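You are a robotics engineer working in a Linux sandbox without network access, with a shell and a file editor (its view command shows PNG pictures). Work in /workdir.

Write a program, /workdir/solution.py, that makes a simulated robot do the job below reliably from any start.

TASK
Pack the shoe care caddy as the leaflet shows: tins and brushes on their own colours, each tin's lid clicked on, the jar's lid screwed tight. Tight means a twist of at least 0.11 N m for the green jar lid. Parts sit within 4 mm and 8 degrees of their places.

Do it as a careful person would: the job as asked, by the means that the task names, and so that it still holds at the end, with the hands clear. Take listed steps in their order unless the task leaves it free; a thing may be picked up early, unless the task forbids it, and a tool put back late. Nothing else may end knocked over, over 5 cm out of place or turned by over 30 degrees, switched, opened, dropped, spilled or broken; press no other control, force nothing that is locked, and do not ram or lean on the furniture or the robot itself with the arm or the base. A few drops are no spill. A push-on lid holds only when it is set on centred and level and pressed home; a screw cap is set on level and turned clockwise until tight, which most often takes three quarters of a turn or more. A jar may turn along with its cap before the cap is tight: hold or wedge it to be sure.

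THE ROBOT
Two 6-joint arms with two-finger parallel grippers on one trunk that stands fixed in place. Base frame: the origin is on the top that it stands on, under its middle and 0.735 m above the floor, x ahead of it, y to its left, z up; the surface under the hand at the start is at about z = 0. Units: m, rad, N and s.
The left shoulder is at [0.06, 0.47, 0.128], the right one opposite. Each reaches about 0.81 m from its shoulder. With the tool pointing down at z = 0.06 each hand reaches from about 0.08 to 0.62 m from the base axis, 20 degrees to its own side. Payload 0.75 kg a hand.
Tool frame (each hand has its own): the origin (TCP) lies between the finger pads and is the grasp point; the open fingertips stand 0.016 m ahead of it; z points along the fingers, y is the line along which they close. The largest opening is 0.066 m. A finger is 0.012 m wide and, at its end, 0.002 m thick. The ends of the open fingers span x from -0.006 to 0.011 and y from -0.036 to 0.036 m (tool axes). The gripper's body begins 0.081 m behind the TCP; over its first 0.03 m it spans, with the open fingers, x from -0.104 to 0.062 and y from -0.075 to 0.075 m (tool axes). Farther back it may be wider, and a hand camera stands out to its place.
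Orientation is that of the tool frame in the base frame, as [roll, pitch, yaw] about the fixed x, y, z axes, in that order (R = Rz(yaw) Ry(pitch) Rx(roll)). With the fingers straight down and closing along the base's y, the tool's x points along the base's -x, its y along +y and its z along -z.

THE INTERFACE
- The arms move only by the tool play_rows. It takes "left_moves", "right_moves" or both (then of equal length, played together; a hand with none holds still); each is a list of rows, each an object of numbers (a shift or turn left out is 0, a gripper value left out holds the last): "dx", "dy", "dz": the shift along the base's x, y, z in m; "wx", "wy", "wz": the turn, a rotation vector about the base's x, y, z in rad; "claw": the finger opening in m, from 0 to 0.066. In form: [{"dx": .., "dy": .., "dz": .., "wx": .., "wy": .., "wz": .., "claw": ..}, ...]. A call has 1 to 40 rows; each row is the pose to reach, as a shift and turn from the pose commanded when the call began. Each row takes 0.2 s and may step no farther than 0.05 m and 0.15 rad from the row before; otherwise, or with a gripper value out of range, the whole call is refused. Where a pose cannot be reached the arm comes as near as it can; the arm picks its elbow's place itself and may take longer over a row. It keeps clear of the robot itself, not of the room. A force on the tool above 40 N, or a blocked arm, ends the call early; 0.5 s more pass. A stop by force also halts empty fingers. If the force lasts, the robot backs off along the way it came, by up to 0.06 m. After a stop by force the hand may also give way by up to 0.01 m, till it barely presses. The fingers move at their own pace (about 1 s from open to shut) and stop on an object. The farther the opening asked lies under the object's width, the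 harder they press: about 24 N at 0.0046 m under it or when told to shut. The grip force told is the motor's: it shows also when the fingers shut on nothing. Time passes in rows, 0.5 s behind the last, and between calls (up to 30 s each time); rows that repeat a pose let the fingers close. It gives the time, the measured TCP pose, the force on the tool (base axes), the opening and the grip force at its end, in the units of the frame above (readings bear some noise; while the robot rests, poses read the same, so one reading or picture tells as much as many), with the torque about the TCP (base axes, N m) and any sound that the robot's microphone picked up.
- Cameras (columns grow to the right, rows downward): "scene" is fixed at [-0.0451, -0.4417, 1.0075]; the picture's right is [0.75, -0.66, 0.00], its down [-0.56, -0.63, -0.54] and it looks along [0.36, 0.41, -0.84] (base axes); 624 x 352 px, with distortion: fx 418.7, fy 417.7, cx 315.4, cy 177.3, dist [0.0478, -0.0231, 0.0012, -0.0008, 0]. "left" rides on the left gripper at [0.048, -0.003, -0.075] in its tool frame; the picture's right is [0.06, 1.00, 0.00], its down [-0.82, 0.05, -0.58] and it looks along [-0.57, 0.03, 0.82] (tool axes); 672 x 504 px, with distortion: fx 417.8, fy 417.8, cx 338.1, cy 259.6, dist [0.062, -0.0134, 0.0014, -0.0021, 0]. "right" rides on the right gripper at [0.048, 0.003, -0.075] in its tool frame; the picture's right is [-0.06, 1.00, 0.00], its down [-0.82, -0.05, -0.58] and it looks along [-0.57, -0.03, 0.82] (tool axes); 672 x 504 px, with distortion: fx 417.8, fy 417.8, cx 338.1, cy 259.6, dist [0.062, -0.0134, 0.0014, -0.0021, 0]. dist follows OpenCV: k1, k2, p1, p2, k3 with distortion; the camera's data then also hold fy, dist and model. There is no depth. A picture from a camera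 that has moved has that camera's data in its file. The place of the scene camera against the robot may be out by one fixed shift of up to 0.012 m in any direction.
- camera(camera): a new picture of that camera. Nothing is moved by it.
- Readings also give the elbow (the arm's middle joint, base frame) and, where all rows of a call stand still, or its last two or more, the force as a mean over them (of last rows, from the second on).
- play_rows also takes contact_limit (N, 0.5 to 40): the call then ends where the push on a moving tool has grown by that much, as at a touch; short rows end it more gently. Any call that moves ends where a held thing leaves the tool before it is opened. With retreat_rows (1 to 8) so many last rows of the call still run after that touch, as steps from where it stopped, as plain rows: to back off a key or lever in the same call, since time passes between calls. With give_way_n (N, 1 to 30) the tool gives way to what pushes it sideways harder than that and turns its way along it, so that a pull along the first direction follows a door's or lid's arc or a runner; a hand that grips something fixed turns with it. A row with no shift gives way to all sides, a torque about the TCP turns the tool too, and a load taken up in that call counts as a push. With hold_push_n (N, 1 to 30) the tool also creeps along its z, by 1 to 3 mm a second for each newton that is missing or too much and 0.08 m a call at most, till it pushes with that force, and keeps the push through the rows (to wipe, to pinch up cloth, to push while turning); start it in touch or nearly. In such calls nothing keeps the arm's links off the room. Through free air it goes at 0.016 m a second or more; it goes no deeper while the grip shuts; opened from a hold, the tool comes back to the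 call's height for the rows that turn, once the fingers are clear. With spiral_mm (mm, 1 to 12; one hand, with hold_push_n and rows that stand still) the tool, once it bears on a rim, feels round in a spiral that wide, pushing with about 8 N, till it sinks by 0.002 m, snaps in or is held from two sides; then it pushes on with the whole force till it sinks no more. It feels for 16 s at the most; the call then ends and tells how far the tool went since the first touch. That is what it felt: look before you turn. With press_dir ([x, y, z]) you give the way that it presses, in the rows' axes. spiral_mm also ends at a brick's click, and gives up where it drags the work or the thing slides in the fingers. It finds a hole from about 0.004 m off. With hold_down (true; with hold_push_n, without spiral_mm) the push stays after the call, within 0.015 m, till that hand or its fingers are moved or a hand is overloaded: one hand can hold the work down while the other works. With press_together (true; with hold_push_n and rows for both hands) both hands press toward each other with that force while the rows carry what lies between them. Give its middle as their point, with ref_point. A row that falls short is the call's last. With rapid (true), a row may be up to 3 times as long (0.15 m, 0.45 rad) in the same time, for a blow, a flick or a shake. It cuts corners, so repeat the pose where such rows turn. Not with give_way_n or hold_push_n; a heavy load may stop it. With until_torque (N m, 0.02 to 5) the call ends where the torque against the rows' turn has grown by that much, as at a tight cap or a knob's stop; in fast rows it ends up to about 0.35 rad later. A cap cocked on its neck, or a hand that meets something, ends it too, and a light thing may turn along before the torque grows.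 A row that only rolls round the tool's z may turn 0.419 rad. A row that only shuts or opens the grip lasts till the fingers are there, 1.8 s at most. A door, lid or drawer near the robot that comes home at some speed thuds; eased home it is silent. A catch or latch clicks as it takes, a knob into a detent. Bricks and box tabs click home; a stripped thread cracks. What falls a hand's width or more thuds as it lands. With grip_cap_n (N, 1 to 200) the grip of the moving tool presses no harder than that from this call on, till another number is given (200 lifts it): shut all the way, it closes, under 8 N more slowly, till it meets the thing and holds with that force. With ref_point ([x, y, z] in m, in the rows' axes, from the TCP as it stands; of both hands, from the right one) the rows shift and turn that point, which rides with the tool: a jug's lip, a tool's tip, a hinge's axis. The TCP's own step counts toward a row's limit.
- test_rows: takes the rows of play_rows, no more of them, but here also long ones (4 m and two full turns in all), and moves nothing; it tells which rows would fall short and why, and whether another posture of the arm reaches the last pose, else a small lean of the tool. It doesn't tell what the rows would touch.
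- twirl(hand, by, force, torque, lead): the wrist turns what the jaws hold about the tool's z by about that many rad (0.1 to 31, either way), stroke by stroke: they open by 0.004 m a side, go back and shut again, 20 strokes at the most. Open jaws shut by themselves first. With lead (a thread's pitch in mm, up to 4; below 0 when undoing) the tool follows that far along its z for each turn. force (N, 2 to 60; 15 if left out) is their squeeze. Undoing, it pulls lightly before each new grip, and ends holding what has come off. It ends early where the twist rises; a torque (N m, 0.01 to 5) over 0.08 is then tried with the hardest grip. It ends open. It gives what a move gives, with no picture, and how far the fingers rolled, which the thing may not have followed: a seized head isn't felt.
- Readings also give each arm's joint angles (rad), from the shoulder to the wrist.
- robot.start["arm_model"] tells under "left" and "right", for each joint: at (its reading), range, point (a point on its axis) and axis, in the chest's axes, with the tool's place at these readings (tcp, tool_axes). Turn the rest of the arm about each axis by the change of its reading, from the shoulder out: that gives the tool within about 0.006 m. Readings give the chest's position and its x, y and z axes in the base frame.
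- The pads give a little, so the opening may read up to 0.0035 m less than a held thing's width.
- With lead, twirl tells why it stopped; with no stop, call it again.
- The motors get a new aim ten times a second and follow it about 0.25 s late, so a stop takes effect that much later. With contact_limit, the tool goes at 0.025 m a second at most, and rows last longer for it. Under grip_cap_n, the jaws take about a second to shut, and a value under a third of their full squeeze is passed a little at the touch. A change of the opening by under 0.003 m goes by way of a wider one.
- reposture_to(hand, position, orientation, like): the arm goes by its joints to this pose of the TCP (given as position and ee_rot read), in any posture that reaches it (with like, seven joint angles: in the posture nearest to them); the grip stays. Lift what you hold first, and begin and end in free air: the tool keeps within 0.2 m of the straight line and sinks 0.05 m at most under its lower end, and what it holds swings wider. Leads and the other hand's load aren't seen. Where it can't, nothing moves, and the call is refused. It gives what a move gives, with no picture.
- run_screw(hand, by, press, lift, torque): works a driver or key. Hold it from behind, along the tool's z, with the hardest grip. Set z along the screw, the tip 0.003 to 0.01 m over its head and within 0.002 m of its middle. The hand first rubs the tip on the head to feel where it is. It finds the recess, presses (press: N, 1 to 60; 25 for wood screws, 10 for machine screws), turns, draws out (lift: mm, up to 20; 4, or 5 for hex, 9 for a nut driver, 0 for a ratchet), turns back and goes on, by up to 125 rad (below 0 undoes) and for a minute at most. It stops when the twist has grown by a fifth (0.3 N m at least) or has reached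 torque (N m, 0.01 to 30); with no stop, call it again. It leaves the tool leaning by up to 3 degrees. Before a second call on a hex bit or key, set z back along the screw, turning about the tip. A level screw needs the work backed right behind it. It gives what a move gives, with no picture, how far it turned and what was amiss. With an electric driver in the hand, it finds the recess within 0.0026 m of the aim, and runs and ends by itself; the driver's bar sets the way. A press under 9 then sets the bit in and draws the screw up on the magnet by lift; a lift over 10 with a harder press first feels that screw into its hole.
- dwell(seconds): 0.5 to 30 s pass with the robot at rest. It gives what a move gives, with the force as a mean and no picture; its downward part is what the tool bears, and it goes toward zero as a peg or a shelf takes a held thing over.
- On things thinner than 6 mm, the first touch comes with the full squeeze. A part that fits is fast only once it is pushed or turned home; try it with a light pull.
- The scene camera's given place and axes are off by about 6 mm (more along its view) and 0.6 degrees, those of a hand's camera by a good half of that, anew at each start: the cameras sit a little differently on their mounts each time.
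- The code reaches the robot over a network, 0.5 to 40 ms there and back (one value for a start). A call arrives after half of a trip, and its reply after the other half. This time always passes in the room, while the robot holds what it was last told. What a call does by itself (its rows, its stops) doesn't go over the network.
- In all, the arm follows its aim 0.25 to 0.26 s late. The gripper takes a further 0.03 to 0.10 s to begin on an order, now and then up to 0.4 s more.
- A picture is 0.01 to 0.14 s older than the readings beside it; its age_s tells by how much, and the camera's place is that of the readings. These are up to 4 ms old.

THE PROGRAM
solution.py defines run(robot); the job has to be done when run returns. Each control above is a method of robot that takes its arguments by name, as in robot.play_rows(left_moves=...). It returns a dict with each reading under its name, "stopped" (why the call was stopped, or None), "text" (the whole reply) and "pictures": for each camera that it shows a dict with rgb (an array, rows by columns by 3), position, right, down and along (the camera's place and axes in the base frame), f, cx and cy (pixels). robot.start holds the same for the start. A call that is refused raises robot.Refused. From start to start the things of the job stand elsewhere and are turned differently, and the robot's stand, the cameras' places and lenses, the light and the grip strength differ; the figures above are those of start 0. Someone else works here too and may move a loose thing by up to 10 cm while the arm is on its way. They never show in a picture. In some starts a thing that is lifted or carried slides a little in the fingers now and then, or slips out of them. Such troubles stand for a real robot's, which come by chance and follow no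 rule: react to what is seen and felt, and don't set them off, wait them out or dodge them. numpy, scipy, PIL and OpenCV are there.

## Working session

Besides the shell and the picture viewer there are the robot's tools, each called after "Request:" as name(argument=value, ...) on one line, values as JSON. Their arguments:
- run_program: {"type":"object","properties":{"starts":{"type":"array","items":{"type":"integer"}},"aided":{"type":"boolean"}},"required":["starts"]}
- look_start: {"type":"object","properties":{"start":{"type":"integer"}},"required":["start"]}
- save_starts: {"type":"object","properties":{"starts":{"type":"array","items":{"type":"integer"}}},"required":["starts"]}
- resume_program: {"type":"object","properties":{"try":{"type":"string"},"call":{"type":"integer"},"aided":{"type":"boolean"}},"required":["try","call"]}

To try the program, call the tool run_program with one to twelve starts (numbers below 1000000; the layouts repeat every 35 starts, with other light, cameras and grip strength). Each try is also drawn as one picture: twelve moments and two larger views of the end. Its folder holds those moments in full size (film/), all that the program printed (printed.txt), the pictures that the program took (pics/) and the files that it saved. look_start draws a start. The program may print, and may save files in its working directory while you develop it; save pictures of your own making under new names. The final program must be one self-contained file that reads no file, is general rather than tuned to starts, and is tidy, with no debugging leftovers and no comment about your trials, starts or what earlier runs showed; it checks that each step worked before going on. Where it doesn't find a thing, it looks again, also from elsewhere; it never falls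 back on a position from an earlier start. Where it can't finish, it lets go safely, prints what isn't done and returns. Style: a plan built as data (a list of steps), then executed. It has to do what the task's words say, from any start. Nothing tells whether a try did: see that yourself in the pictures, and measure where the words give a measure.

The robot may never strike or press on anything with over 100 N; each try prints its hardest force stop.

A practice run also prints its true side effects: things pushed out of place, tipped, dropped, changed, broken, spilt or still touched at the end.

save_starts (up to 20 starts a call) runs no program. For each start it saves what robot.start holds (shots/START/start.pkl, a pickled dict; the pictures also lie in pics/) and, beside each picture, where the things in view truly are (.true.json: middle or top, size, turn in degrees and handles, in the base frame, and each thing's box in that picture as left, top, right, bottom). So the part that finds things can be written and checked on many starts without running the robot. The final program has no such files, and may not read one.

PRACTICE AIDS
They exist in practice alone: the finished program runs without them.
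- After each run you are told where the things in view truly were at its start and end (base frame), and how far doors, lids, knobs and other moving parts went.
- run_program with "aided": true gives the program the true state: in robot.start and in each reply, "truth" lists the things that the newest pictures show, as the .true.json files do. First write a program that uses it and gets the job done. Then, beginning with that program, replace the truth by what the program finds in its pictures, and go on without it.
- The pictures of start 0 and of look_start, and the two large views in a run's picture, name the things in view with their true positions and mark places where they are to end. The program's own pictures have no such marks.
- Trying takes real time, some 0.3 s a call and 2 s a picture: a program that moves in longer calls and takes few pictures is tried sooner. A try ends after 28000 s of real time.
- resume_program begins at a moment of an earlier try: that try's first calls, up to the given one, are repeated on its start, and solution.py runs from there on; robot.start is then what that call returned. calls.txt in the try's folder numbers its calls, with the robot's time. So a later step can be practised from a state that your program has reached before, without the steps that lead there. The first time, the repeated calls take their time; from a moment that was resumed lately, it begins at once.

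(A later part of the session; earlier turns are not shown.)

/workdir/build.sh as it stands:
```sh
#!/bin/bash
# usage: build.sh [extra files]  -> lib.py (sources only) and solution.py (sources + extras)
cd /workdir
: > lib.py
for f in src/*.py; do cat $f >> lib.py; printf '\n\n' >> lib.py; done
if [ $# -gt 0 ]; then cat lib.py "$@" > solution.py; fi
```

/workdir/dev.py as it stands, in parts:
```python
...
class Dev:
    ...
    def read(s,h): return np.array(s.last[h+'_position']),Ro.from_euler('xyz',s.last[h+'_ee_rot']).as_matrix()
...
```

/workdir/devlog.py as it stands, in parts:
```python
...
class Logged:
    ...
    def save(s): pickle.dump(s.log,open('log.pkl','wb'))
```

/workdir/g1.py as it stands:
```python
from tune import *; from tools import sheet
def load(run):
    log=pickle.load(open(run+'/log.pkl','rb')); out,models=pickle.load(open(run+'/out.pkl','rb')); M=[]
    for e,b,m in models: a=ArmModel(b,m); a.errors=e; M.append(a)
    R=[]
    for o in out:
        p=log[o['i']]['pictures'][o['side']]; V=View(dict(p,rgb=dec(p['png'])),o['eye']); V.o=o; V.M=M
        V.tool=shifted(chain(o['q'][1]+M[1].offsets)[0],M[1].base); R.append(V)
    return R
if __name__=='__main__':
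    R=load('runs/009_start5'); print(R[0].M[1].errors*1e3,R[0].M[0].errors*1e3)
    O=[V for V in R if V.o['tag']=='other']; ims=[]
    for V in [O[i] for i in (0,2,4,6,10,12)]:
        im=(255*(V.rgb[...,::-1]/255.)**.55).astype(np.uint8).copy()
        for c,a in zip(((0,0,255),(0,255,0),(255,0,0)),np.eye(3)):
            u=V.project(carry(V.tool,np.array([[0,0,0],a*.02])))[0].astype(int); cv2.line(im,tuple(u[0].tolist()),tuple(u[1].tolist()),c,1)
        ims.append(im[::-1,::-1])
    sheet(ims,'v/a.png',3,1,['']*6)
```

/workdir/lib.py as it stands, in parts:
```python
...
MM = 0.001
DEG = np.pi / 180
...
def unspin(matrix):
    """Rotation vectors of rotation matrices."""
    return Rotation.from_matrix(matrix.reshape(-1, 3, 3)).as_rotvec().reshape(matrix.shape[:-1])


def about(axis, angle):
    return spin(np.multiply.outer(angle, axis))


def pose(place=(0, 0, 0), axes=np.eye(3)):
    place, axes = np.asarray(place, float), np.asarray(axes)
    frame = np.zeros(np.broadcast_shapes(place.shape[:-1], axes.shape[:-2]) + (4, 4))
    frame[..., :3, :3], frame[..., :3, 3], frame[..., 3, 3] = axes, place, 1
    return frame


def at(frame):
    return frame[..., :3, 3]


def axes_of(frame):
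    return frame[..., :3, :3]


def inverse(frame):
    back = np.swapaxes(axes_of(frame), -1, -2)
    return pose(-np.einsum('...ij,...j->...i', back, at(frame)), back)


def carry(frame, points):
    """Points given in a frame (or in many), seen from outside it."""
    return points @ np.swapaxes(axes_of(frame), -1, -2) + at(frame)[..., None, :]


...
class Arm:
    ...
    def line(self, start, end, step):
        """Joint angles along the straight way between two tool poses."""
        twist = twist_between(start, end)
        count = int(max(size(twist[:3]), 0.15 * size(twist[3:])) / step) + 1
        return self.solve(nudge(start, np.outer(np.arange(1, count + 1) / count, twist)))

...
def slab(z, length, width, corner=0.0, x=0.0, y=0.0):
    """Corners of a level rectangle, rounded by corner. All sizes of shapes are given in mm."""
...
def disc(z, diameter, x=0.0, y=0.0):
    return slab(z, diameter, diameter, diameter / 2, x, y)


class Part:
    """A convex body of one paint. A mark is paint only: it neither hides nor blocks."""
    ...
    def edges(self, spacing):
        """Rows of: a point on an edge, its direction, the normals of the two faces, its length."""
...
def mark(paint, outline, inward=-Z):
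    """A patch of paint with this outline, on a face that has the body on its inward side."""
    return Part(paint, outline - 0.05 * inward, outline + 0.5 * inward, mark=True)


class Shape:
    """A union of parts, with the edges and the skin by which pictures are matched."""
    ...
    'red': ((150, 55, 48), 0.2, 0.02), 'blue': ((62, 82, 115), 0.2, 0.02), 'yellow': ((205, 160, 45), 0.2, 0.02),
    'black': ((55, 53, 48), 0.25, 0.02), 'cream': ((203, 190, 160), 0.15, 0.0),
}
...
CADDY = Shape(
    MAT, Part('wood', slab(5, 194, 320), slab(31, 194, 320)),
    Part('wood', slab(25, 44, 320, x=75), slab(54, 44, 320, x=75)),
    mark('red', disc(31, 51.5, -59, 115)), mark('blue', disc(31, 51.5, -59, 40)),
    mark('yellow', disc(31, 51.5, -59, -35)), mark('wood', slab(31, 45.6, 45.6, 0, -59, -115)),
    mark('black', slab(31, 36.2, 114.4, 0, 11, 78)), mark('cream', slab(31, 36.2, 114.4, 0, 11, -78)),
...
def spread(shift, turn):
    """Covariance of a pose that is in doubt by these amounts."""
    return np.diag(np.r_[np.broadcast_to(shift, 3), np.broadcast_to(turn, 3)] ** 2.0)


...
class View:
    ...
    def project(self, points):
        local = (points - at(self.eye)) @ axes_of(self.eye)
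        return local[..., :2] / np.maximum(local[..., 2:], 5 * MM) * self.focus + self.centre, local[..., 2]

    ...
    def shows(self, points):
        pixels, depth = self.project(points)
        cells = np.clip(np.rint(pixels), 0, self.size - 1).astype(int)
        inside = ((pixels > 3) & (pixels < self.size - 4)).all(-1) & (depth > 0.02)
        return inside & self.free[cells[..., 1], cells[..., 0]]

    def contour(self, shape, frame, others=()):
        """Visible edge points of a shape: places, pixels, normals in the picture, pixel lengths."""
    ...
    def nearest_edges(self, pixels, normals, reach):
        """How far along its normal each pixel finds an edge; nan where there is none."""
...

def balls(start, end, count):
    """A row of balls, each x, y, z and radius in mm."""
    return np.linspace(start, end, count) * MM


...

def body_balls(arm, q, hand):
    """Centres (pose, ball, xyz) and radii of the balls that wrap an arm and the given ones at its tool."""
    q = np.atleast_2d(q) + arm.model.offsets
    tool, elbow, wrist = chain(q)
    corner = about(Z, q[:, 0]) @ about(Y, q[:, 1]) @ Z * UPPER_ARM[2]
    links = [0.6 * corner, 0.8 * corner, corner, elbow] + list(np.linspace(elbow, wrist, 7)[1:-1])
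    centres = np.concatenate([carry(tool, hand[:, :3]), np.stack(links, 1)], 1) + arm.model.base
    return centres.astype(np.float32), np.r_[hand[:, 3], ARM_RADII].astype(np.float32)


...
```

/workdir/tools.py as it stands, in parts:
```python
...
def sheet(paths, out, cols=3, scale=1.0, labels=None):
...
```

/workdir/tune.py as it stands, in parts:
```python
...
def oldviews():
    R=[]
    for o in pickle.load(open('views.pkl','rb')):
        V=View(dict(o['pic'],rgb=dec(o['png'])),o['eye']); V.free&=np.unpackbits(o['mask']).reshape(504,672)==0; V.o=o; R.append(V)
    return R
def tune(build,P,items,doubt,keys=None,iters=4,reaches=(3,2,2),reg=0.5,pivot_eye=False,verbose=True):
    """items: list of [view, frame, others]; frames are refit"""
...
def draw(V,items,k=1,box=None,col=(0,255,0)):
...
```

View /workdir/v/a.png

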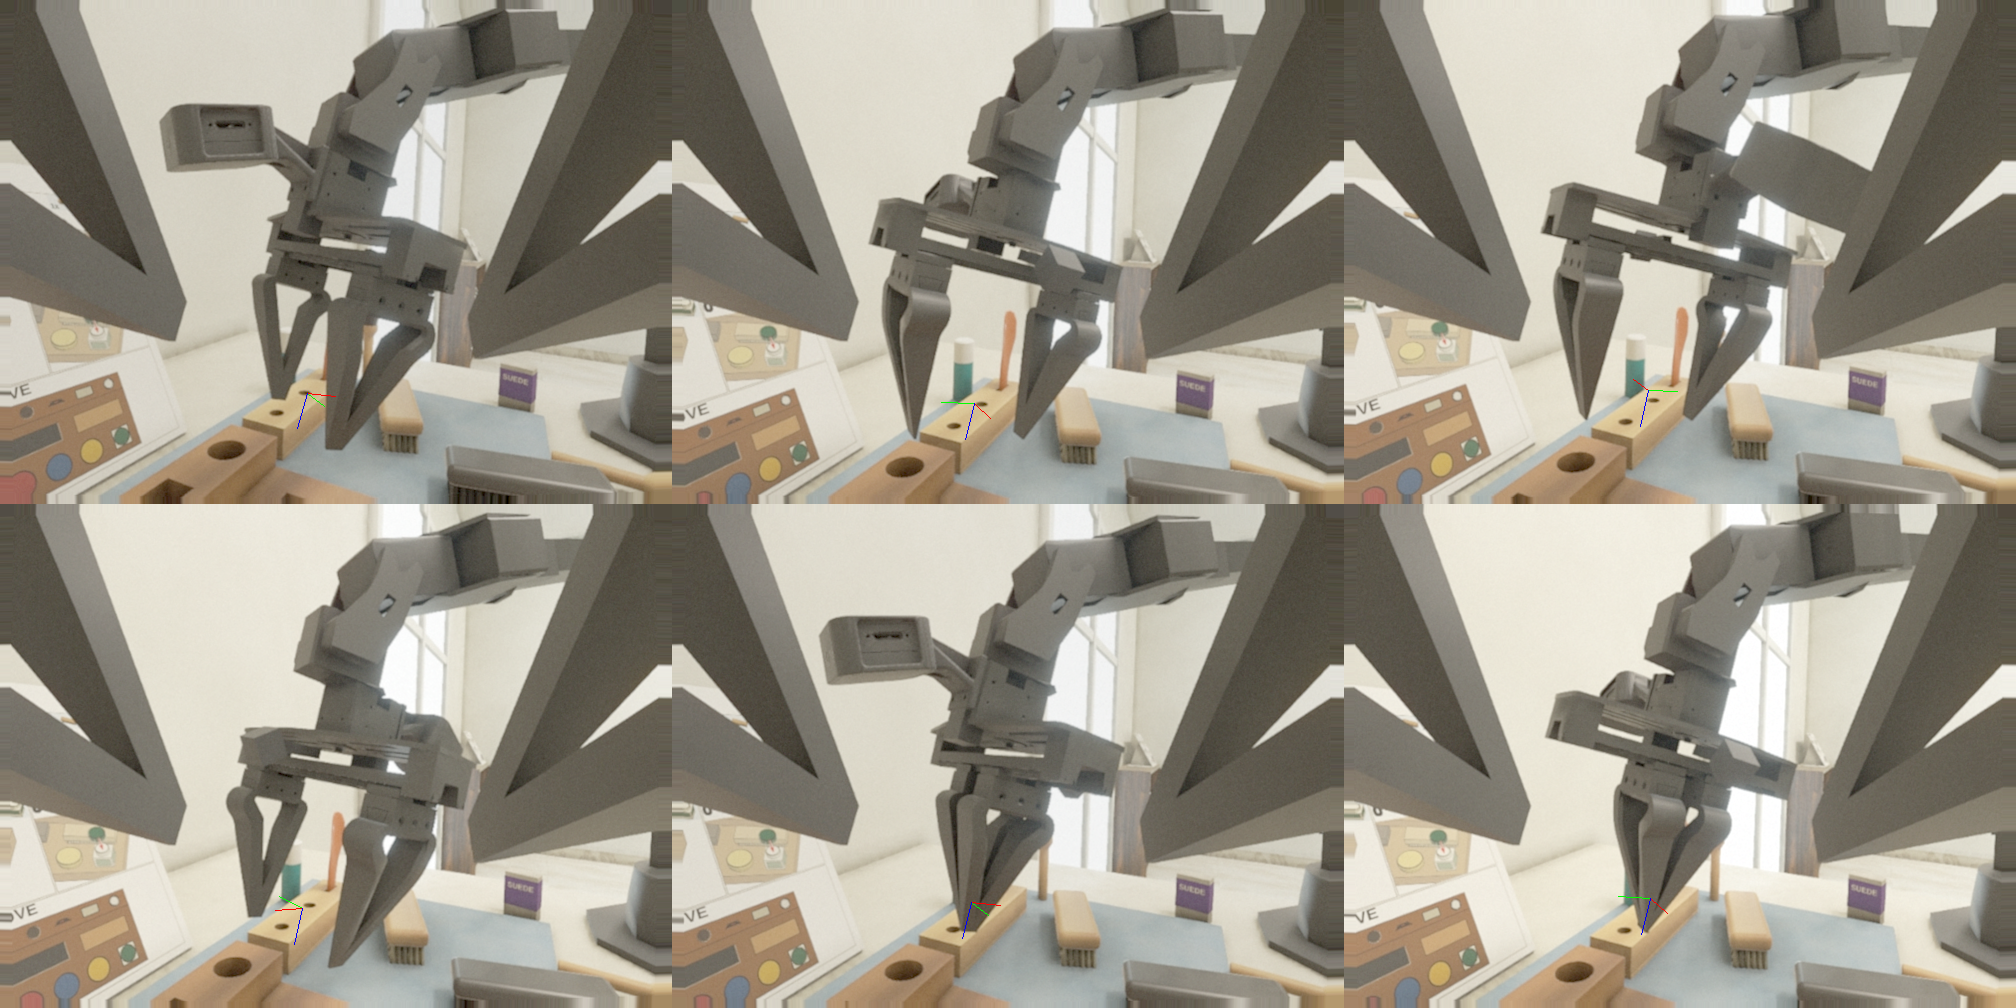

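```bash
cd /workdir && cat > g2.py <<'E'
from g1 import *
R=load('runs/009_start5')+load('runs/009_start13')
st=1.5; xs=np.arange(-125,80,st); ys=np.arange(-90,90,st); zs=np.arange(-235,25,st)
P=np.stack(np.meshgrid(xs,ys,zs,indexing='ij'),-1).astype(np.float32)*MM; sh=P.shape[:3]; P=P.reshape(-1,3)
cnt=np.zeros(len(P),np.int8); alive=np.arange(len(P))
for V in R:
    if V.o['op'][1]<.06: continue
    rgb=cv2.GaussianBlur(V.rgb,(0,0),.7).astype(float); white=np.percentile(rgb.max(2),90)
    sat=(rgb.max(2)-rgb.min(2))/(rgb.max(2)+10)
    dark=(rgb.max(2)<.56*white)&(sat<.27)
    T=V.tool if V.o['tag']=='other' else V.eye@inverse(V.M[1].mount)
    if V.o['tag']=='cal': continue
    W=carry(T,P[alive]); ok=V.shows(W); u=np.clip(np.rint(V.project(W)[0]),0,V.size-1).astype(int)
    cnt[alive]+=(ok&~dark[u[:,1],u[:,0]])*(1 if V.o['tag']=='other' else 1); alive=alive[cnt[alive]<2]
G=(cnt<2).reshape(sh); np.save('v/hull.npy',G)
def show(A,h,v,k=3):
    im=cv2.cvtColor(cv2.resize((255-np.clip(A*8+(A>0)*60,0,255)).astype(np.uint8).T,None,fx=k,fy=k,interpolation=0),8)
    for a in range(-240,100,20):
        x=int((a-h[0])/st*k+k/2); y=int((a-v[0])/st*k+k/2)
        cv2.line(im,(x,0),(x,999),(255,200,120),1); cv2.line(im,(0,y),(999,y),(255,200,120),1); cv2.putText(im,str(a),(x-12,10),0,.35,(0,0,255)); cv2.putText(im,str(a),(0,y+4),0,.35,(0,0,255))
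    return im
sheet([show(G.sum(1),xs,zs),show(G.sum(0),ys,zs),show(G[:,:,zs<-81][:,:,zs[zs<-81]>-112].sum(2),xs,ys),show(G[:,:,zs>-75].sum(2),xs,ys)],'v/a.png',4,1,['']*4)
E
python3 g2.py
```

```text
(no output)
```

View /workdir/v/a.png

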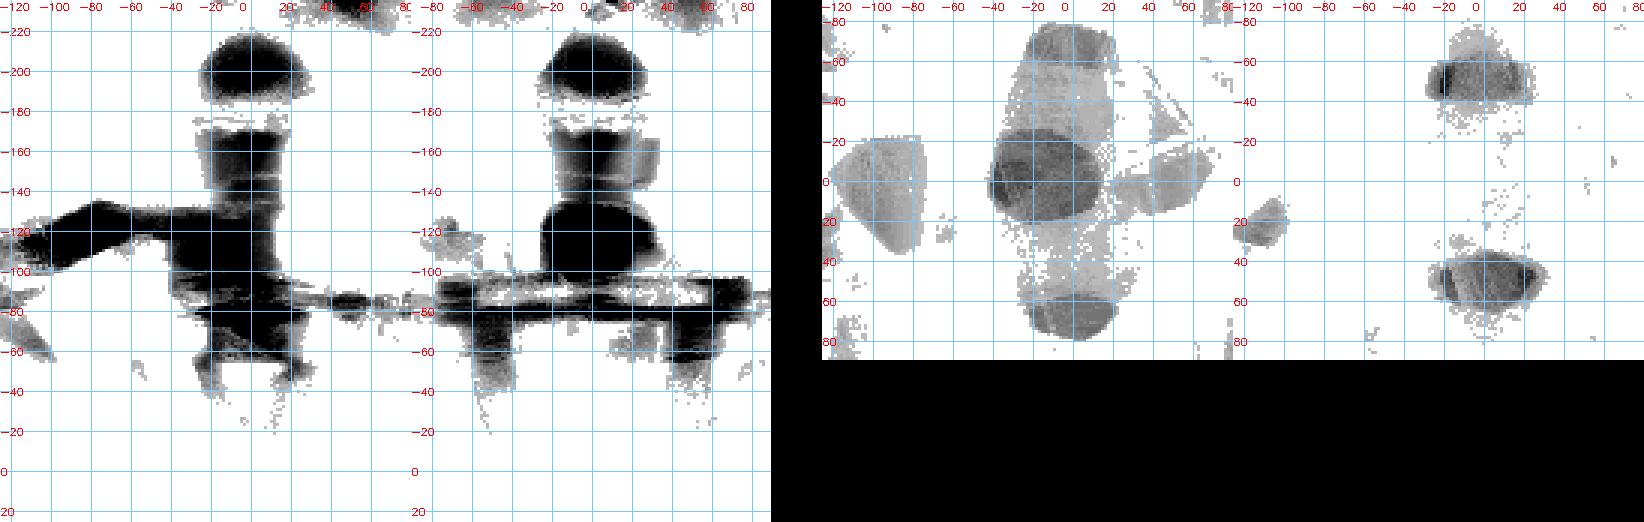

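```bash
cd /workdir && cat > g3.py <<'E'
from g1 import *
R=load('runs/009_start5'); O=[V for V in R if V.o['tag']=='other']
def rect(V,T,ax,val,k=4.):
    h=np.arange(-75,75,1/k) if ax==0 else np.arange(-45,45,1/k); z=np.arange(-105,25,1/k)
    H,Zz=np.meshgrid(h,z); P=np.stack([0*H+val,H,Zz] if ax==0 else [H,0*H+val,Zz],-1)*MM
    im=cv2.remap(V.rgb,V.project(carry(T,P.reshape(-1,3)))[0].reshape(H.shape+(2,)).astype(np.float32),None,cv2.INTER_CUBIC)
    im=(255*(im[...,::-1]/255.)**.55).astype(np.uint8).copy()
    for a in range(-100,80,10):
        x=int((a-h[0])*k); y=int((a-z[0])*k); c=(255,200,120)
        for b in range(-100,30,10): cv2.circle(im,(x,int((b-z[0])*k)),1,(0,0,255),-1)
        if a%20==0: cv2.putText(im,str(a),(x-12,10),0,.35,(0,0,255)); cv2.putText(im,str(a),(0,y+4),0,.35,(0,0,255))
    return im
for i,V in enumerate(O): print(i,(carry(inverse(V.tool),at(V.eye)[None])[0]*1e3).round(),V.o['op'][1],end='; ')
S=[V for V in R if V.o['tag']=='self']
a=np.hstack([rect(O[0],O[0].tool,1,40),rect(O[6],O[6].tool,1,-40),rect(O[2],O[2].tool,0,0),rect(O[12],O[12].tool,0,0)])
g=lambda V:(255*(V.rgb[...,::-1]/255.)**.5).astype(np.uint8)
b=np.hstack([g(S[0]),g(S[5]),np.zeros((504,a.shape[1]-1344,3),np.uint8)])
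cv2.imwrite('v/a.png',np.vstack([a,b]))
E
python3 g3.py
```

```text
0 [-134.  207.  -62.] 0.0661; 1 [-237.  102. -114.] 0.0661; 2 [207. 126. -75.] 0.0661; 3 [ 102.  225. -121.] 0.0661; 4 [-209. -126.  -63.] 0.0661; 5 [-104. -228. -116.] 0.0661; 6 [ 178. -166.  -65.] 0.0661; 7 [ 247.  -37. -113.] 0.0661; 8 [ 56. 241. -66.] 0.0661; 9 [ -88.  238. -119.] 0.0661; 10 [-128.  211.  -59.] 0.0; 11 [-230.  107. -106.] 0.0; 12 [207. 127. -69.] 0.0; 13 [ 103.  232. -112.] 0.0; 14 [-213. -126.  -59.] 0.0; 15 [-107. -228. -110.] 0.0; 16 [ 177. -167.  -64.] 0.0; 17 [ 248.  -39. -112.] 0.0; 18 [ 57. 240. -70.] 0.0; 19 [ -89.  239. -120.] 0.0; 
```

View /workdir/v/a.png

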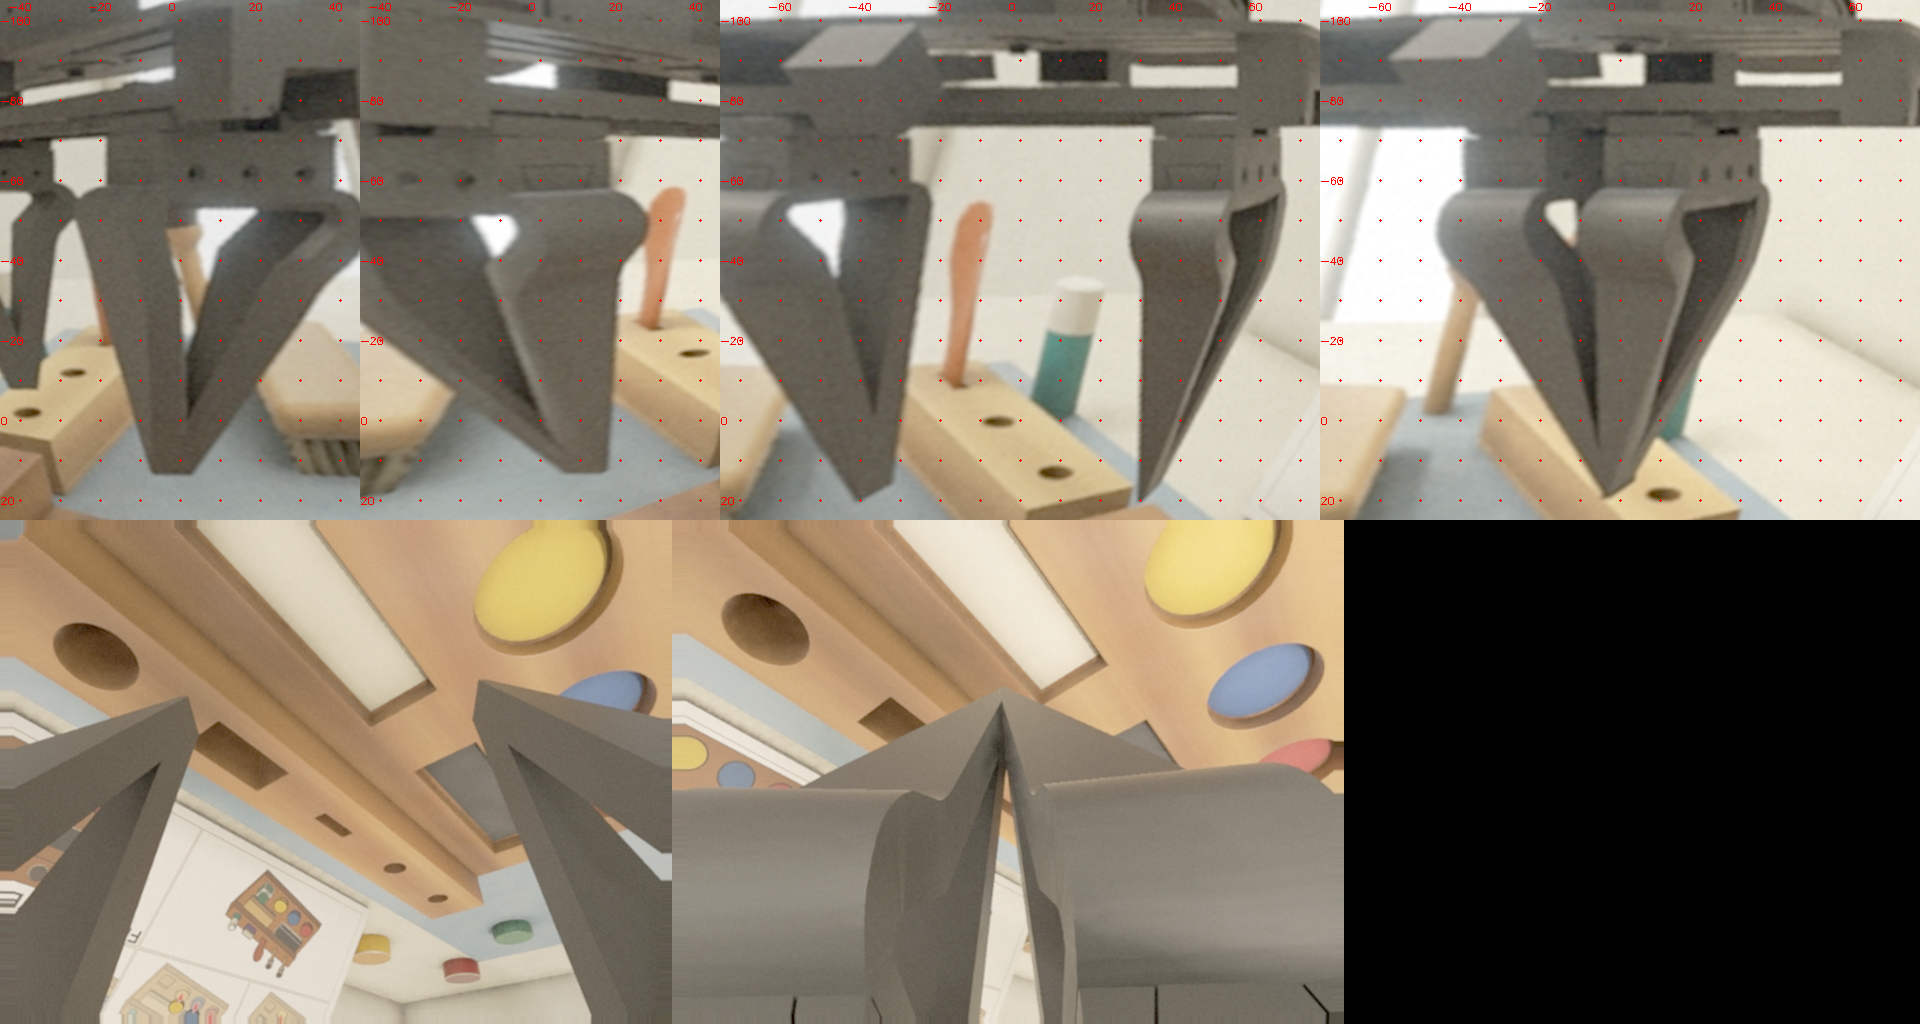

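```bash
cd /workdir && cat > g4.py <<'E'
from g1 import *
def sec(z,x0,x1,y0,y1): return np.array([[x,y,z] for x in(x0,x1) for y in(y0,y1)],float)
def build(op=66.1,zt=16,tx0=-1,tx1=11,ty0=0,ty1=2,zs=-36,sx0=-18,sx1=22,sy0=3,sy1=23,bx0=-25,bx1=29,by0=4,by1=27.5):
    P=[]
    for s in(1,-1):
        f=lambda a:(a+[0,op/2,0])*[1,s,1]
        P+=[Part('black',f(sec(zt,tx0,tx1,ty0,ty1)),f(sec(zs,sx0,sx1,sy0,sy1))),
            Part('black',f(sec(zs,sx0,sx1,sy0,sy1)),f(sec(-45,bx0+1,bx1-1,by0-.3,by1-1.5)),f(sec(-50,bx0,bx1,by0,by1)),f(sec(-55,bx0+2,bx1-2,by0+.3,by1+1)),f(sec(-58,bx0+6,bx1-6,by0+.5,by1+1)))]
    return Shape(*P)
if __name__=='__main__':
    R=load('runs/009_start5')+load('runs/009_start13'); import inspect
    P={k:v.default for k,v in inspect.signature(build).parameters.items()}
    items=[]
    for V in R:
        i=int(V.o['side']=='right')
        if V.o['tag']=='other' and V.o['op'][1]>.06:
            m=np.zeros((504,672),np.uint8); cv2.fillPoly(m,[np.array([[0,220],[215,150],[215,240],[130,504],[0,504]]),np.array([[672,220],[455,140],[455,240],[560,504],[672,504]])],1); V.free&=m==0
            items.append([V,V.tool,()])
        elif V.o['op'][i]>.06: items.append([V,V.eye@inverse(V.M[i].mount),()])
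    for it in range(3):
        P=tune(build,P,items,spread(.002,.01),[k for k in P if k not in('op','zt','tx1','zs','ty0')],iters=3,reaches=(20,10,6,4,2) ,reg=.2,verbose=it==2)
    S=build(**P)
    for tag in('cal','self','other'):
        for side in('left','right'):
          for st in (0,1):
            E=np.array([np.r_[at(inverse(F0)@F),unspin(axes_of(inverse(F0)@F))]*1e3 for V,F0,_,F in items if V.o['tag']==tag and V.o['side']==side and (V.M is R[0].M)==(st==0)])
            if len(E): print(tag,side,st,E.mean(0),E.std(0))
    a=[i for i in items if i[0].o['tag']=='other']; b=[i for i in items if i[0].o['tag']=='cal']
    ims=[draw(V,[(S,F)]) for V,_,_,F in (b[0],b[8])]
    for V,_,_,F in a[:3:2]:
        u=V.project(at(F)-.025*F[:3,2])[0]; ims.append(draw(V,[(S,F)],504,(u[0],u[1],130)))
    sheet(ims,'v/a.png',2,1,['']*4)
E
python3 g4.py
```

```text
72 med 0.537 share 0.41 {'tx0': (0.74, 0.03), 'ty1': (0.97, 0.09), 'sx0': (-14.61, 0.08), 'sx1': (26.27, 0.07), 'sy0': (3.5, 0.04), 'sy1': (23.04, 0.1), 'bx0': (-20.23, 0.13), 'bx1': (31.53, 0.13), 'by0': (5.43, 0.07), 'by1': (28.23, 0.1)}
cal left 0 [-2.22  0.09 -0.01  2.55 -5.41  6.32] [0.01 0.03 0.07 0.53 0.36 1.11]
cal left 1 [ -1.97  -0.42   1.25   3.25 -11.53  -0.97] [0.02 0.06 0.14 0.64 1.08 2.19]
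cal right 0 [ -2.18  -0.05   1.53  -0.28 -11.06  -7.11] [0.04 0.03 0.1  1.09 0.96 0.82]
cal right 1 [-2.22 -0.06 -0.4  -2.41 -2.04 -4.36] [0.04 0.06 0.17 1.51 0.55 1.46]
self right 0 [ -2.19  -0.1    1.55  -0.77 -12.07  -8.4 ] [0.02 0.06 0.12 0.73 0.87 1.46]
self right 1 [-2.2  -0.08 -0.48 -2.89 -2.2  -4.69] [0.01 0.01 0.02 0.38 0.16 0.45]
other left 0 [-1.86 -0.01  1.33  0.49 -0.58  1.85] [0.78 1.17 1.24 6.14 5.32 7.72]
other left 1 [-1.8  -0.25  1.12  0.46 -4.47 -1.03] [1.02 1.12 1.   5.15 7.07 6.01]
```

View /workdir/v/a.png

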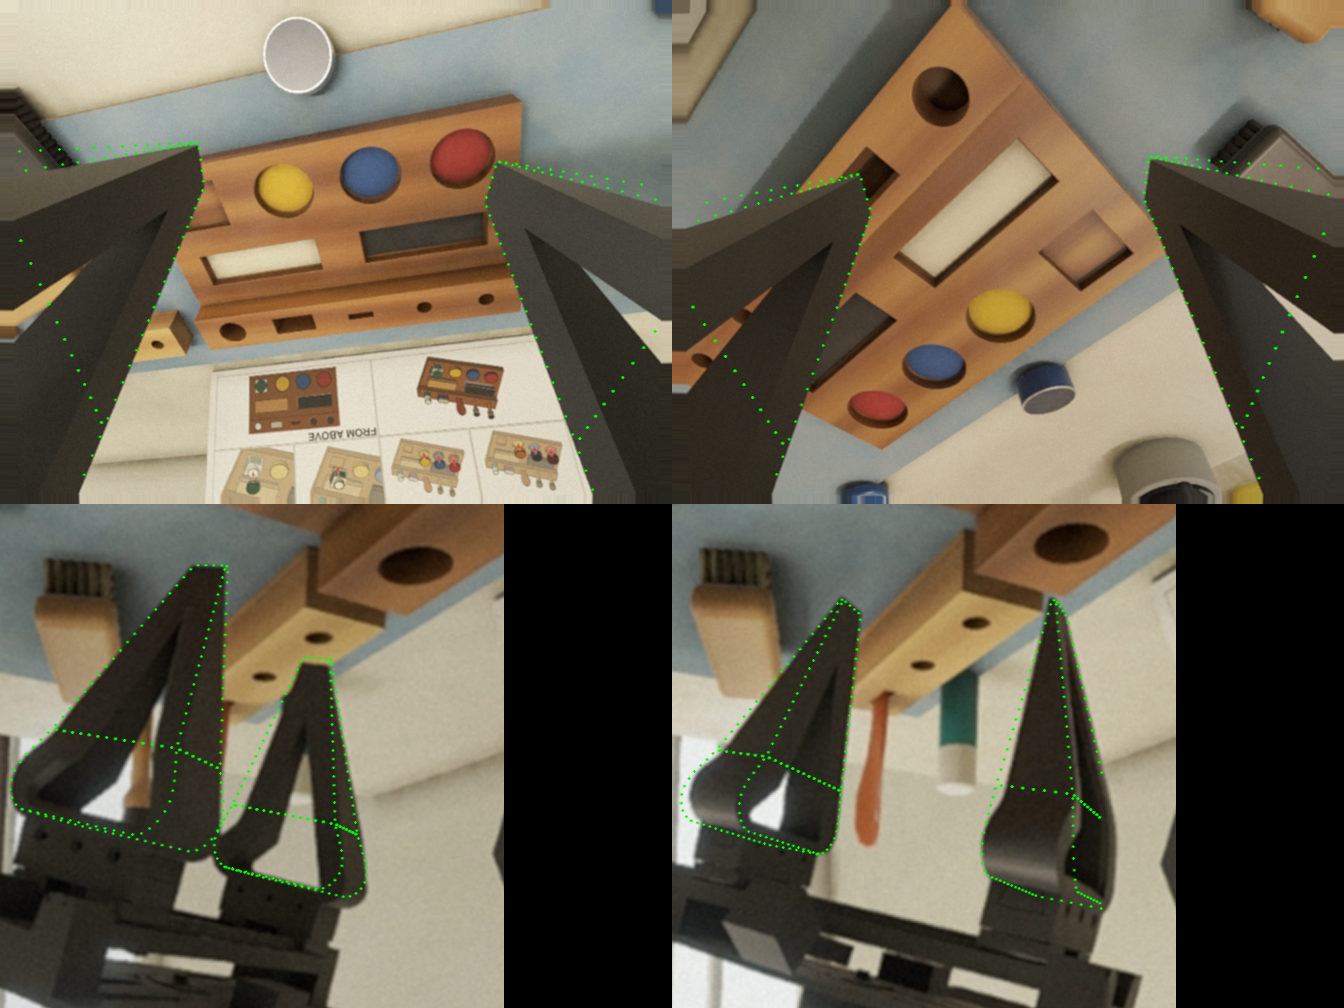

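```bash
cd /workdir && python3 - <<'E'
s=open('g4.py').read()
a=s.index('def build'); b=s.index("if __name__")
s=s[:a]+'''def build(op=66.1,zt=16.5,tx0=-1.4,tx1=8.9,ty0=0,ty1=1.3,zs=-58,sx0=-23.5,sx1=24,sy0=5,sy1=31):
    P=[]
    for s in(1,-1):
        f=lambda a:(a+[0,op/2,0])*[1,s,1]
        P+=[Part('black',f(sec(zt,tx0,tx1,ty0,ty1)),f(sec(zs,sx0,sx1,sy0,sy1)))]
    S=Shape(*P); S.edges=S.edges[S.edges[:,2]>-.03]
    return S
'''+s[b:]
s=s.replace("not in('op','zt','tx1','zs','ty0')","not in('op','zt','tx1','zs')").replace("reaches=(20,10,6,4,2)","reaches=(10,6,4,2)")
open('g4.py','w').write(s)
E
python3 g4.py
```

```text
72 med 0.175 share 0.9 {'tx0': (-1.29, 0.03), 'ty0': (0.52, 0.07), 'ty1': (2.2, 0.08), 'sx0': (-27.02, 0.17), 'sx1': (24.57, 0.1), 'sy0': (7.91, 0.09), 'sy1': (35.69, 0.14)}
cal left 0 [-1.05  0.11  0.52  2.98  7.43  1.77] [0.   0.01 0.03 0.58 0.27 0.41]
cal left 1 [-1.07 -0.33  0.36  3.26  7.77  1.99] [0.01 0.01 0.03 0.7  0.52 0.41]
cal right 0 [-1.14  0.01  1.41 -1.51  7.92 -1.11] [0.01 0.02 0.04 0.49 0.51 0.46]
cal right 1 [-1.03 -0.09  0.14 -2.99  9.1  -4.33] [0.   0.03 0.02 0.73 0.51 0.53]
self right 0 [-1.15 -0.02  1.42 -2.15  7.33 -1.7 ] [0.01 0.02 0.03 0.66 0.39 0.38]
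self right 1 [-1.03 -0.09  0.14 -2.67  9.35 -4.23] [0.01 0.01 0.03 0.44 0.32 0.26]
other left 0 [-1.12 -0.04  0.08  0.9   5.72  1.2 ] [0.59 0.64 0.53 2.99 2.01 2.11]
other left 1 [-1.18 -0.15 -0.22  1.63  7.01  0.41] [1.09 1.09 0.92 2.95 2.06 3.62]
```

View /workdir/v/a.png

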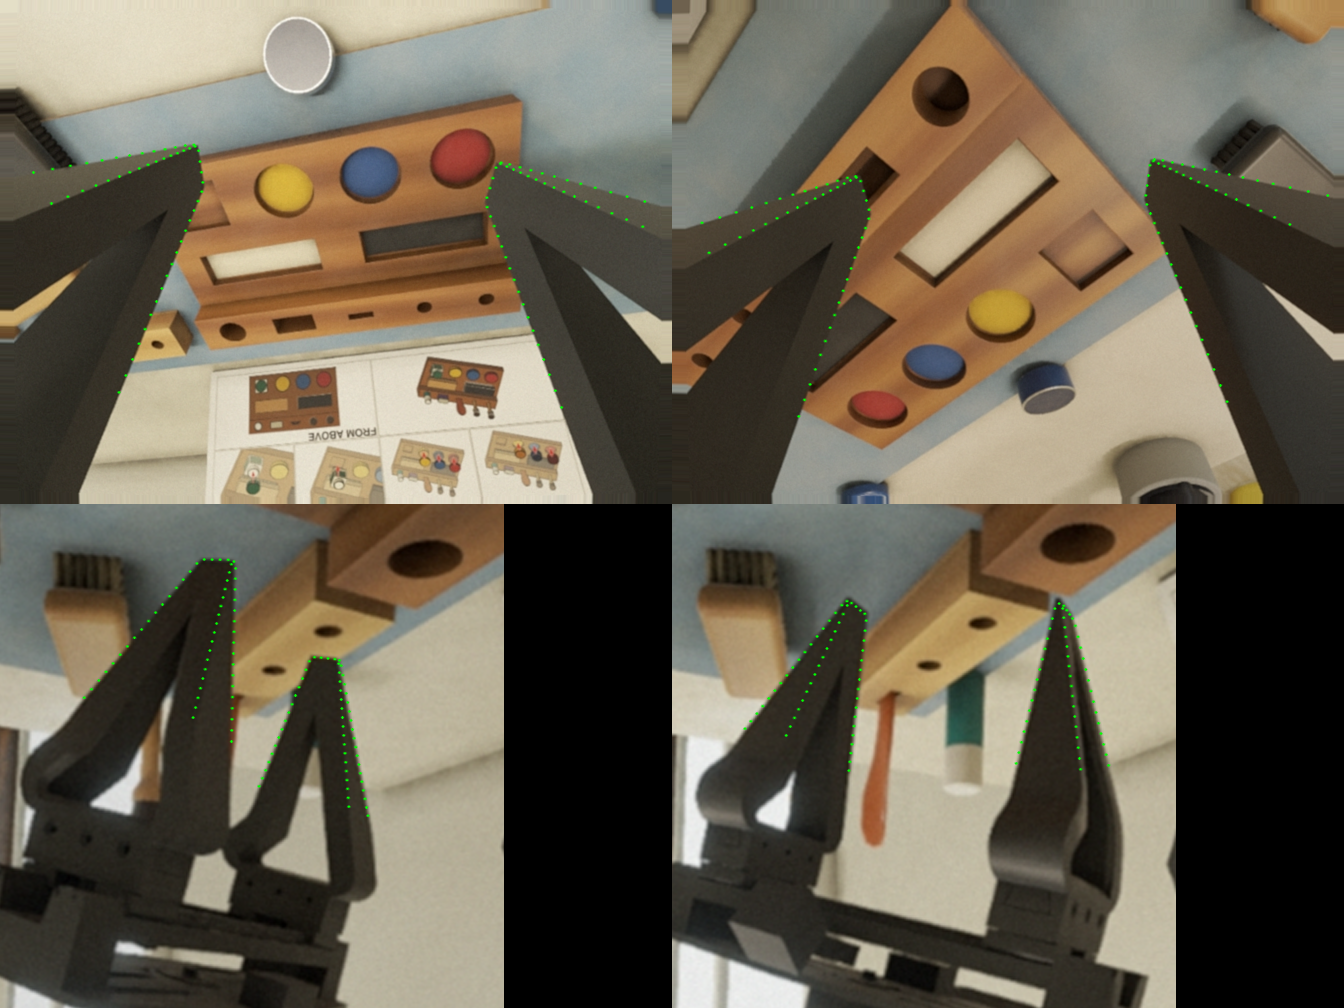

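```bash
cd /workdir && python3 - <<'E'
p='/workdir/src/f_room.py'; s=open(p).read()
a=s.index('def balls'); b=s.index('def body_balls')
s=s[:a]+'''def finger_section(back):
    """Corners of a finger's cross-section, so many mm back from its tip; y counts from the jaw's face."""
    return np.array([[x, y, 16.7 - back] for x in (-2.3 - 0.35 * back, 7.9 + 0.2 * back)
                     for y in (0.5 + 0.1 * back, 2.2 + 0.45 * back)])


def finger_balls(back):
    low, high = finger_section(back)[[0, 3]]
    radius = 0.57 * (high - low)[1]
    return [[x, (low + high)[1] / 2, low[2], radius] for x in np.linspace(low[0] + radius / 2, high[0] - radius / 2, 3)]


FINGER = [np.vstack([finger_section(0), finger_section(52)]) * MM,
          np.vstack([finger_section(50)] + [slab(z, 56, 25, x=1.5, y=17.5) for z in (-46, -56)]) * MM]
FINGER_BALLS = np.vstack([finger_balls(back) for back in (0.5, 4, 8, 13, 20, 29, 40, 52)]
                         + [[[-13, 19, -50, 16], [16, 19, -50, 16], [-6, 19, -68, 16], [8, 19, -68, 16]]]) * MM
PALM_BALLS = np.array([[x, y, -90, 23] for x in (-12, 10) for y in range(-63, 64, 21)]
                      + [[48, 0, -85, 23], [-13, 0, -115, 38], [-62, 0, -124, 28], [-92, 0, -114, 36],
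                         [0, 0, -155, 40], [0, 0, -200, 44]]) * MM
ARM_RADII = np.r_[[0.056] * 4, [0.045] * 5]
ROOMY = 0.03


def hand_balls(opening):
    finger = FINGER_BALLS + [0, opening / 2, 0, 0]
    return np.vstack([finger, finger * [1, -1, 1, 1], PALM_BALLS])


'''+s[b:]
open(p,'w').write(s)

p='/workdir/src/d_models.py'; s=open(p).read()
a=s.index("    'black':"); b=s.index('}',a)
s=s[:b]+'''    'red wax': ((85, 45, 38), 0.15, 0.06), 'blue wax': ((70, 70, 80), 0.15, 0.06), 'yellow wax': ((180, 115, 50), 0.15, 0.06),
    'white': ((200, 195, 178), 0.25, 0.05), 'green': ((65, 105, 68), 0.25, 0.03), 'teal': ((25, 110, 100), 0.25, 0.02),
    'purple': ((68, 42, 85), 0.25, 0.03), 'grey': ((160, 150, 135), 0.3, 0.02), 'beech': ((190, 145, 85), 0.25, 0.04),
    'bristle': ((80, 68, 58), 0.35, 0.04), 'orange': ((175, 85, 40), 0.25, 0.04), 'tan': ((110, 95, 65), 0.4, 0.03),
'''+s[b:]
s+='''

# ---------------------------------------------------------------- the loose things

PAD = np.array([3.0, 0.0, 10.0]) * MM
ROUND = 24
UPRIGHT, OVERTURNED, ON_SIDE = np.eye(3), about(X, np.pi), about(X, np.pi / 2)
ON_EDGE = about(Y, np.pi / 2)


class Kind:
    """A sort of thing: its shape, how many turns about its z leave it the same, how it can lie and be held.

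    A pinch is a height on its axis, the axis along which the fingers close, the width there (mm) and a cost.
    """

    def __init__(self, shape, turns, rests, pinches):
        self.shape, self.turns, self.rests = shape, turns, rests
        self.twins = pose(axes=about(Z, np.arange(turns) * 2 * np.pi / turns))
        grips = []
        for height, closing, width, cost in pinches:
            ahead = -Z if closing[2] == 0 else X
            for pitch in np.arange(-180, 180, 15) * DEG:
                axes = about(closing, pitch) @ np.stack([np.cross(closing, ahead), closing, ahead], 1)
                tool = pose(height * MM * Z - axes @ PAD, axes)
                hand = hand_balls(width * MM)
                if (shape.height(carry(tool, hand[:, :3])) - hand[:, 3]).min() > -0.6 * MM:
                    grips.append((tool, width * MM, cost))
        self.grips, self.widths, self.costs = map(np.array, zip(*grips))


def tin(colour):
    shape = Shape(Part(colour, disc(0, 50), disc(22, 50)), mark(colour + ' wax', disc(22, 46.5)))
    return Kind(shape, ROUND, [UPRIGHT, OVERTURNED, ON_SIDE], [(18.5, Y, 50, 0)])


def tin_lid(colour):
    shape = Shape(Part(colour, disc(0, 53.6), disc(9, 53.6), disc(10, 52)),
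                  mark('white', disc(10, 46.5)), mark(colour, disc(10.05, 43.5)))
    return Kind(shape, ROUND, [UPRIGHT, OVERTURNED], [(8.5, Y, 53.6, 0)])


def brush(back, bristles):
    levels = [(18, 2.5), (19, 0.8), (21.5, 0), (30.5, 0), (33, 0.8), (34, 3.5)]
    shape = Shape(Part(back, *(slab(z, 120 - 2 * inset, 40 - 2 * inset, 4.5 - inset) for z, inset in levels)),
                  Part(bristles, slab(0, 111, 34), slab(19, 111, 34)), spacing=4 * MM)
    return Kind(shape, 2, [UPRIGHT, OVERTURNED, ON_SIDE], [(27, Y, 40, 0)])


LABEL = np.array([[22, y, z] for y in (-16.8, 16.8) for z in (8.5, 29)])
JAR = Kind(Shape(Part('white', slab(0, 44, 44, 4), slab(35, 44, 44, 4), slab(37, 40, 40, 2)),
                 Part('white', disc(30, 36), disc(49, 36)),
                 *(mark('green', LABEL @ about(Z, k * np.pi / 2).T, about(Z, k * np.pi / 2) @ -X) for k in range(4))),
           4, [UPRIGHT, OVERTURNED, ON_SIDE], [(26, Y, 44, 0)])
JAR_LID = Kind(Shape(Part('green', disc(0, 41), disc(14, 41))), ROUND, [UPRIGHT, OVERTURNED], [(10, Y, 41, 0)])
STICK = Kind(Shape(Part('teal', disc(0, 26), disc(51, 26)), Part('white', disc(51, 26), disc(76, 26), disc(78, 22.8))),
             ROUND, [UPRIGHT, ON_SIDE], [(58, Y, 26, 0)])
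ERASER = Kind(Shape(Part('grey', slab(0, 40, 20, 1), slab(16, 40, 20, 1)),
                    Part('purple', slab(16, 40, 20, 1), slab(52, 40, 20, 1)),
                    Part('grey', slab(52, 40, 20, 1), slab(58, 40, 20, 1))),
              2, [UPRIGHT, ON_SIDE, ON_EDGE], [(46, Y, 20, 0), (46, X, 40, 0.1)])
DAUBER = Kind(Shape(Part('beech', disc(0, 13), disc(71, 13)), Part('beech', disc(70, 13), disc(78, 22.8), disc(85.5, 22.8)),
                    Part('bristle', disc(85.5, 22), disc(104, 26))),
              ROUND, [UPRIGHT, about(X, 86.4 * DEG)], [(52, Y, 13, 0), (98, Y, 25, 0.1)])
HORN = Kind(Shape(Part('orange', slab(0, 23, 4), slab(85, 38, 4), slab(110, 32, 4), slab(120, 12, 4))),
            2, [ON_SIDE], [(100, Y, 4, 0)])
BLOCK = Shape(Part('beech', slab(0, 45, 165), slab(30, 45, 165)), mark('hole', disc(30, 14.3, y=55)),
              mark('hole', disc(30, 14.3)), mark('hole', slab(30, 7.4, 24.8, y=-55)), spacing=5 * MM)


class Thing:
    """A loose thing: where it is, if known, and where it belongs."""

    def __init__(self, name, kind, place, rim, turn=0.0):
        self.name, self.kind, self.shape = name, kind, kind.shape
        self.home, self.rim = pose(np.array(place) * MM, about(Z, turn * DEG)), rim * MM
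        self.frame = None


def parts_list():
    things = [Thing('first dauber', DAUBER, (75, 128, 20), 54), Thing('second dauber', DAUBER, (75, 70, 20), 54),
              Thing('horn', HORN, (75, 8, 20), 54, 90), Thing('eraser', ERASER, (75, -60, 24), 54, 90),
              Thing('stick', STICK, (75, -126, 20), 54),
              Thing('black brush', brush('black', 'black'), (11, 78, 21), 31, 90),
              Thing('beige brush', brush('beech', 'tan'), (11, -78, 21), 31, 90),
              Thing('jar', JAR, (-59, -115, 19), 31), Thing('jar lid', JAR_LID, (-59, -115, 57), 68)]
    for colour, y in (('red', 115), ('blue', 40), ('yellow', -35)):
        things += [Thing(colour + ' tin', tin(colour), (-59, y, 21), 31),
                   Thing(colour + ' lid', tin_lid(colour), (-59, y, 35), 43)]
    return things
'''
open(p,'w').write(s)
E
git init -q . 2>/dev/null; mv src/f_room.py src/cc_room.py; mv src/c_shapes.py src/c0_shapes.py; mv src/cc_room.py src/c1_room.py; ./build.sh; python3 -c "
import time;t=time.time()
from lib import *
T=parts_list(); print(time.time()-t)
for t in T: print(t.name,len(t.kind.grips),len(t.shape.edges),len(t.shape.skin),[ (int(round(np.degrees(np.arctan2(g[:3,2]@np.cross(g[:3,1],-Z),-g[2,2])))),int(w*1e3)) for g,w in zip(t.kind.grips,t.kind.widths)] if 'first' in t.name else '')
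"; cat > t1.py <<'E'
from tune import *
Vs=oldviews()
def build(a,b,c): return Shape(Part('mat',slab(-9,1,1),slab(-8,1,1)),*[mark('red',disc(a,51.5,-59,y)) for y in(115,40,-35)],mark('red',slab(b,45.6,45.6,0,-59,-115)),*[mark('red',slab(c,36.2,114.4,0,11,y)) for y in(78,-78)],spacing=7*MM)
for z in np.arange(14,29,1.):
    S=build(z,z,z); R=[[],[],[]]
    for V in Vs[::3]:
        p,px,n,l=V.contour(S,np.eye(4))
        if not len(p): continue
        e=at(V.eye); top=p+(e-p)*((.031-p[:,2])/(e[2]-p[:,2]))[:,None]
        vis=np.min([m.height(top-[0,0,1e-4]) for m in CADDY.parts[3:9]],0); 
        ok=np.min([(top@m.planes[np.abs(m.planes[:,2])<.5][:,:3].T+m.planes[np.abs(m.planes[:,2])<.5][:,3]).max(1) for m in CADDY.parts[3:9]],0)<-.003
        if ok.sum()<2: continue
        g=V.nearest_edges(px[ok],n[ok],2); k=np.where(p[ok,0]>-.02,2,np.where(p[ok,1]<-.08,1,0))
        for i in range(3): R[i]+=list(np.abs(g[k==i])<.5)
    print(z,[round(float(np.mean(r)),2) for r in R],end='; ')
E
python3 t1.py
```

```text
0.8990833759307861
first dauber 38 1700 299 [(-180, 13), (-165, 13), (-150, 13), (-135, 13), (-120, 13), (-105, 13), (-90, 13), (-75, 13), (-60, 13), (45, 13), (60, 13), (75, 13), (90, 13), (105, 13), (120, 13), (135, 13), (150, 13), (165, 13), (-135, 25), (-120, 25), (-105, 25), (-90, 25), (-75, 25), (-60, 25), (-45, 25), (-30, 25), (-15, 25), (0, 25), (15, 25), (30, 25), (45, 25), (60, 25), (75, 25), (90, 25), (105, 25), (120, 25), (135, 25), (150, 25)]
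second dauber 38 1700 299 
horn 20 214 421 
eraser 48 648 420 
stick 24 1352 363 
black brush 24 894 524 
beige brush 24 894 524 
jar 24 892 556 
jar lid 24 360 219 
red tin 24 560 364 
red lid 24 600 304 
blue tin 24 560 364 
blue lid 24 600 304 
yellow tin 24 560 364 
yellow lid 24 600 304 
14.0 [0.06, 0.11, 0.18]; 15.0 [0.07, 0.15, 0.18]; 16.0 [0.1, 0.23, 0.2]; 17.0 [0.14, 0.28, 0.24]; 18.0 [0.18, 0.22, 0.27]; 19.0 [0.2, 0.09, 0.29]; 20.0 [0.22, 0.04, 0.31]; 21.0 [0.24, 0.1, 0.21]; 22.0 [0.39, 0.57, 0.17]; 23.0 [0.26, 0.52, 0.36]; 24.0 [0.05, 0.06, 0.18]; 25.0 [0.05, 0.02, 0.06]; 26.0 [0.11, 0.1, 0.1]; 27.0 [0.08, 0.08, 0.07]; 28.0 [0.0, 0.0, 0.04]; 
```

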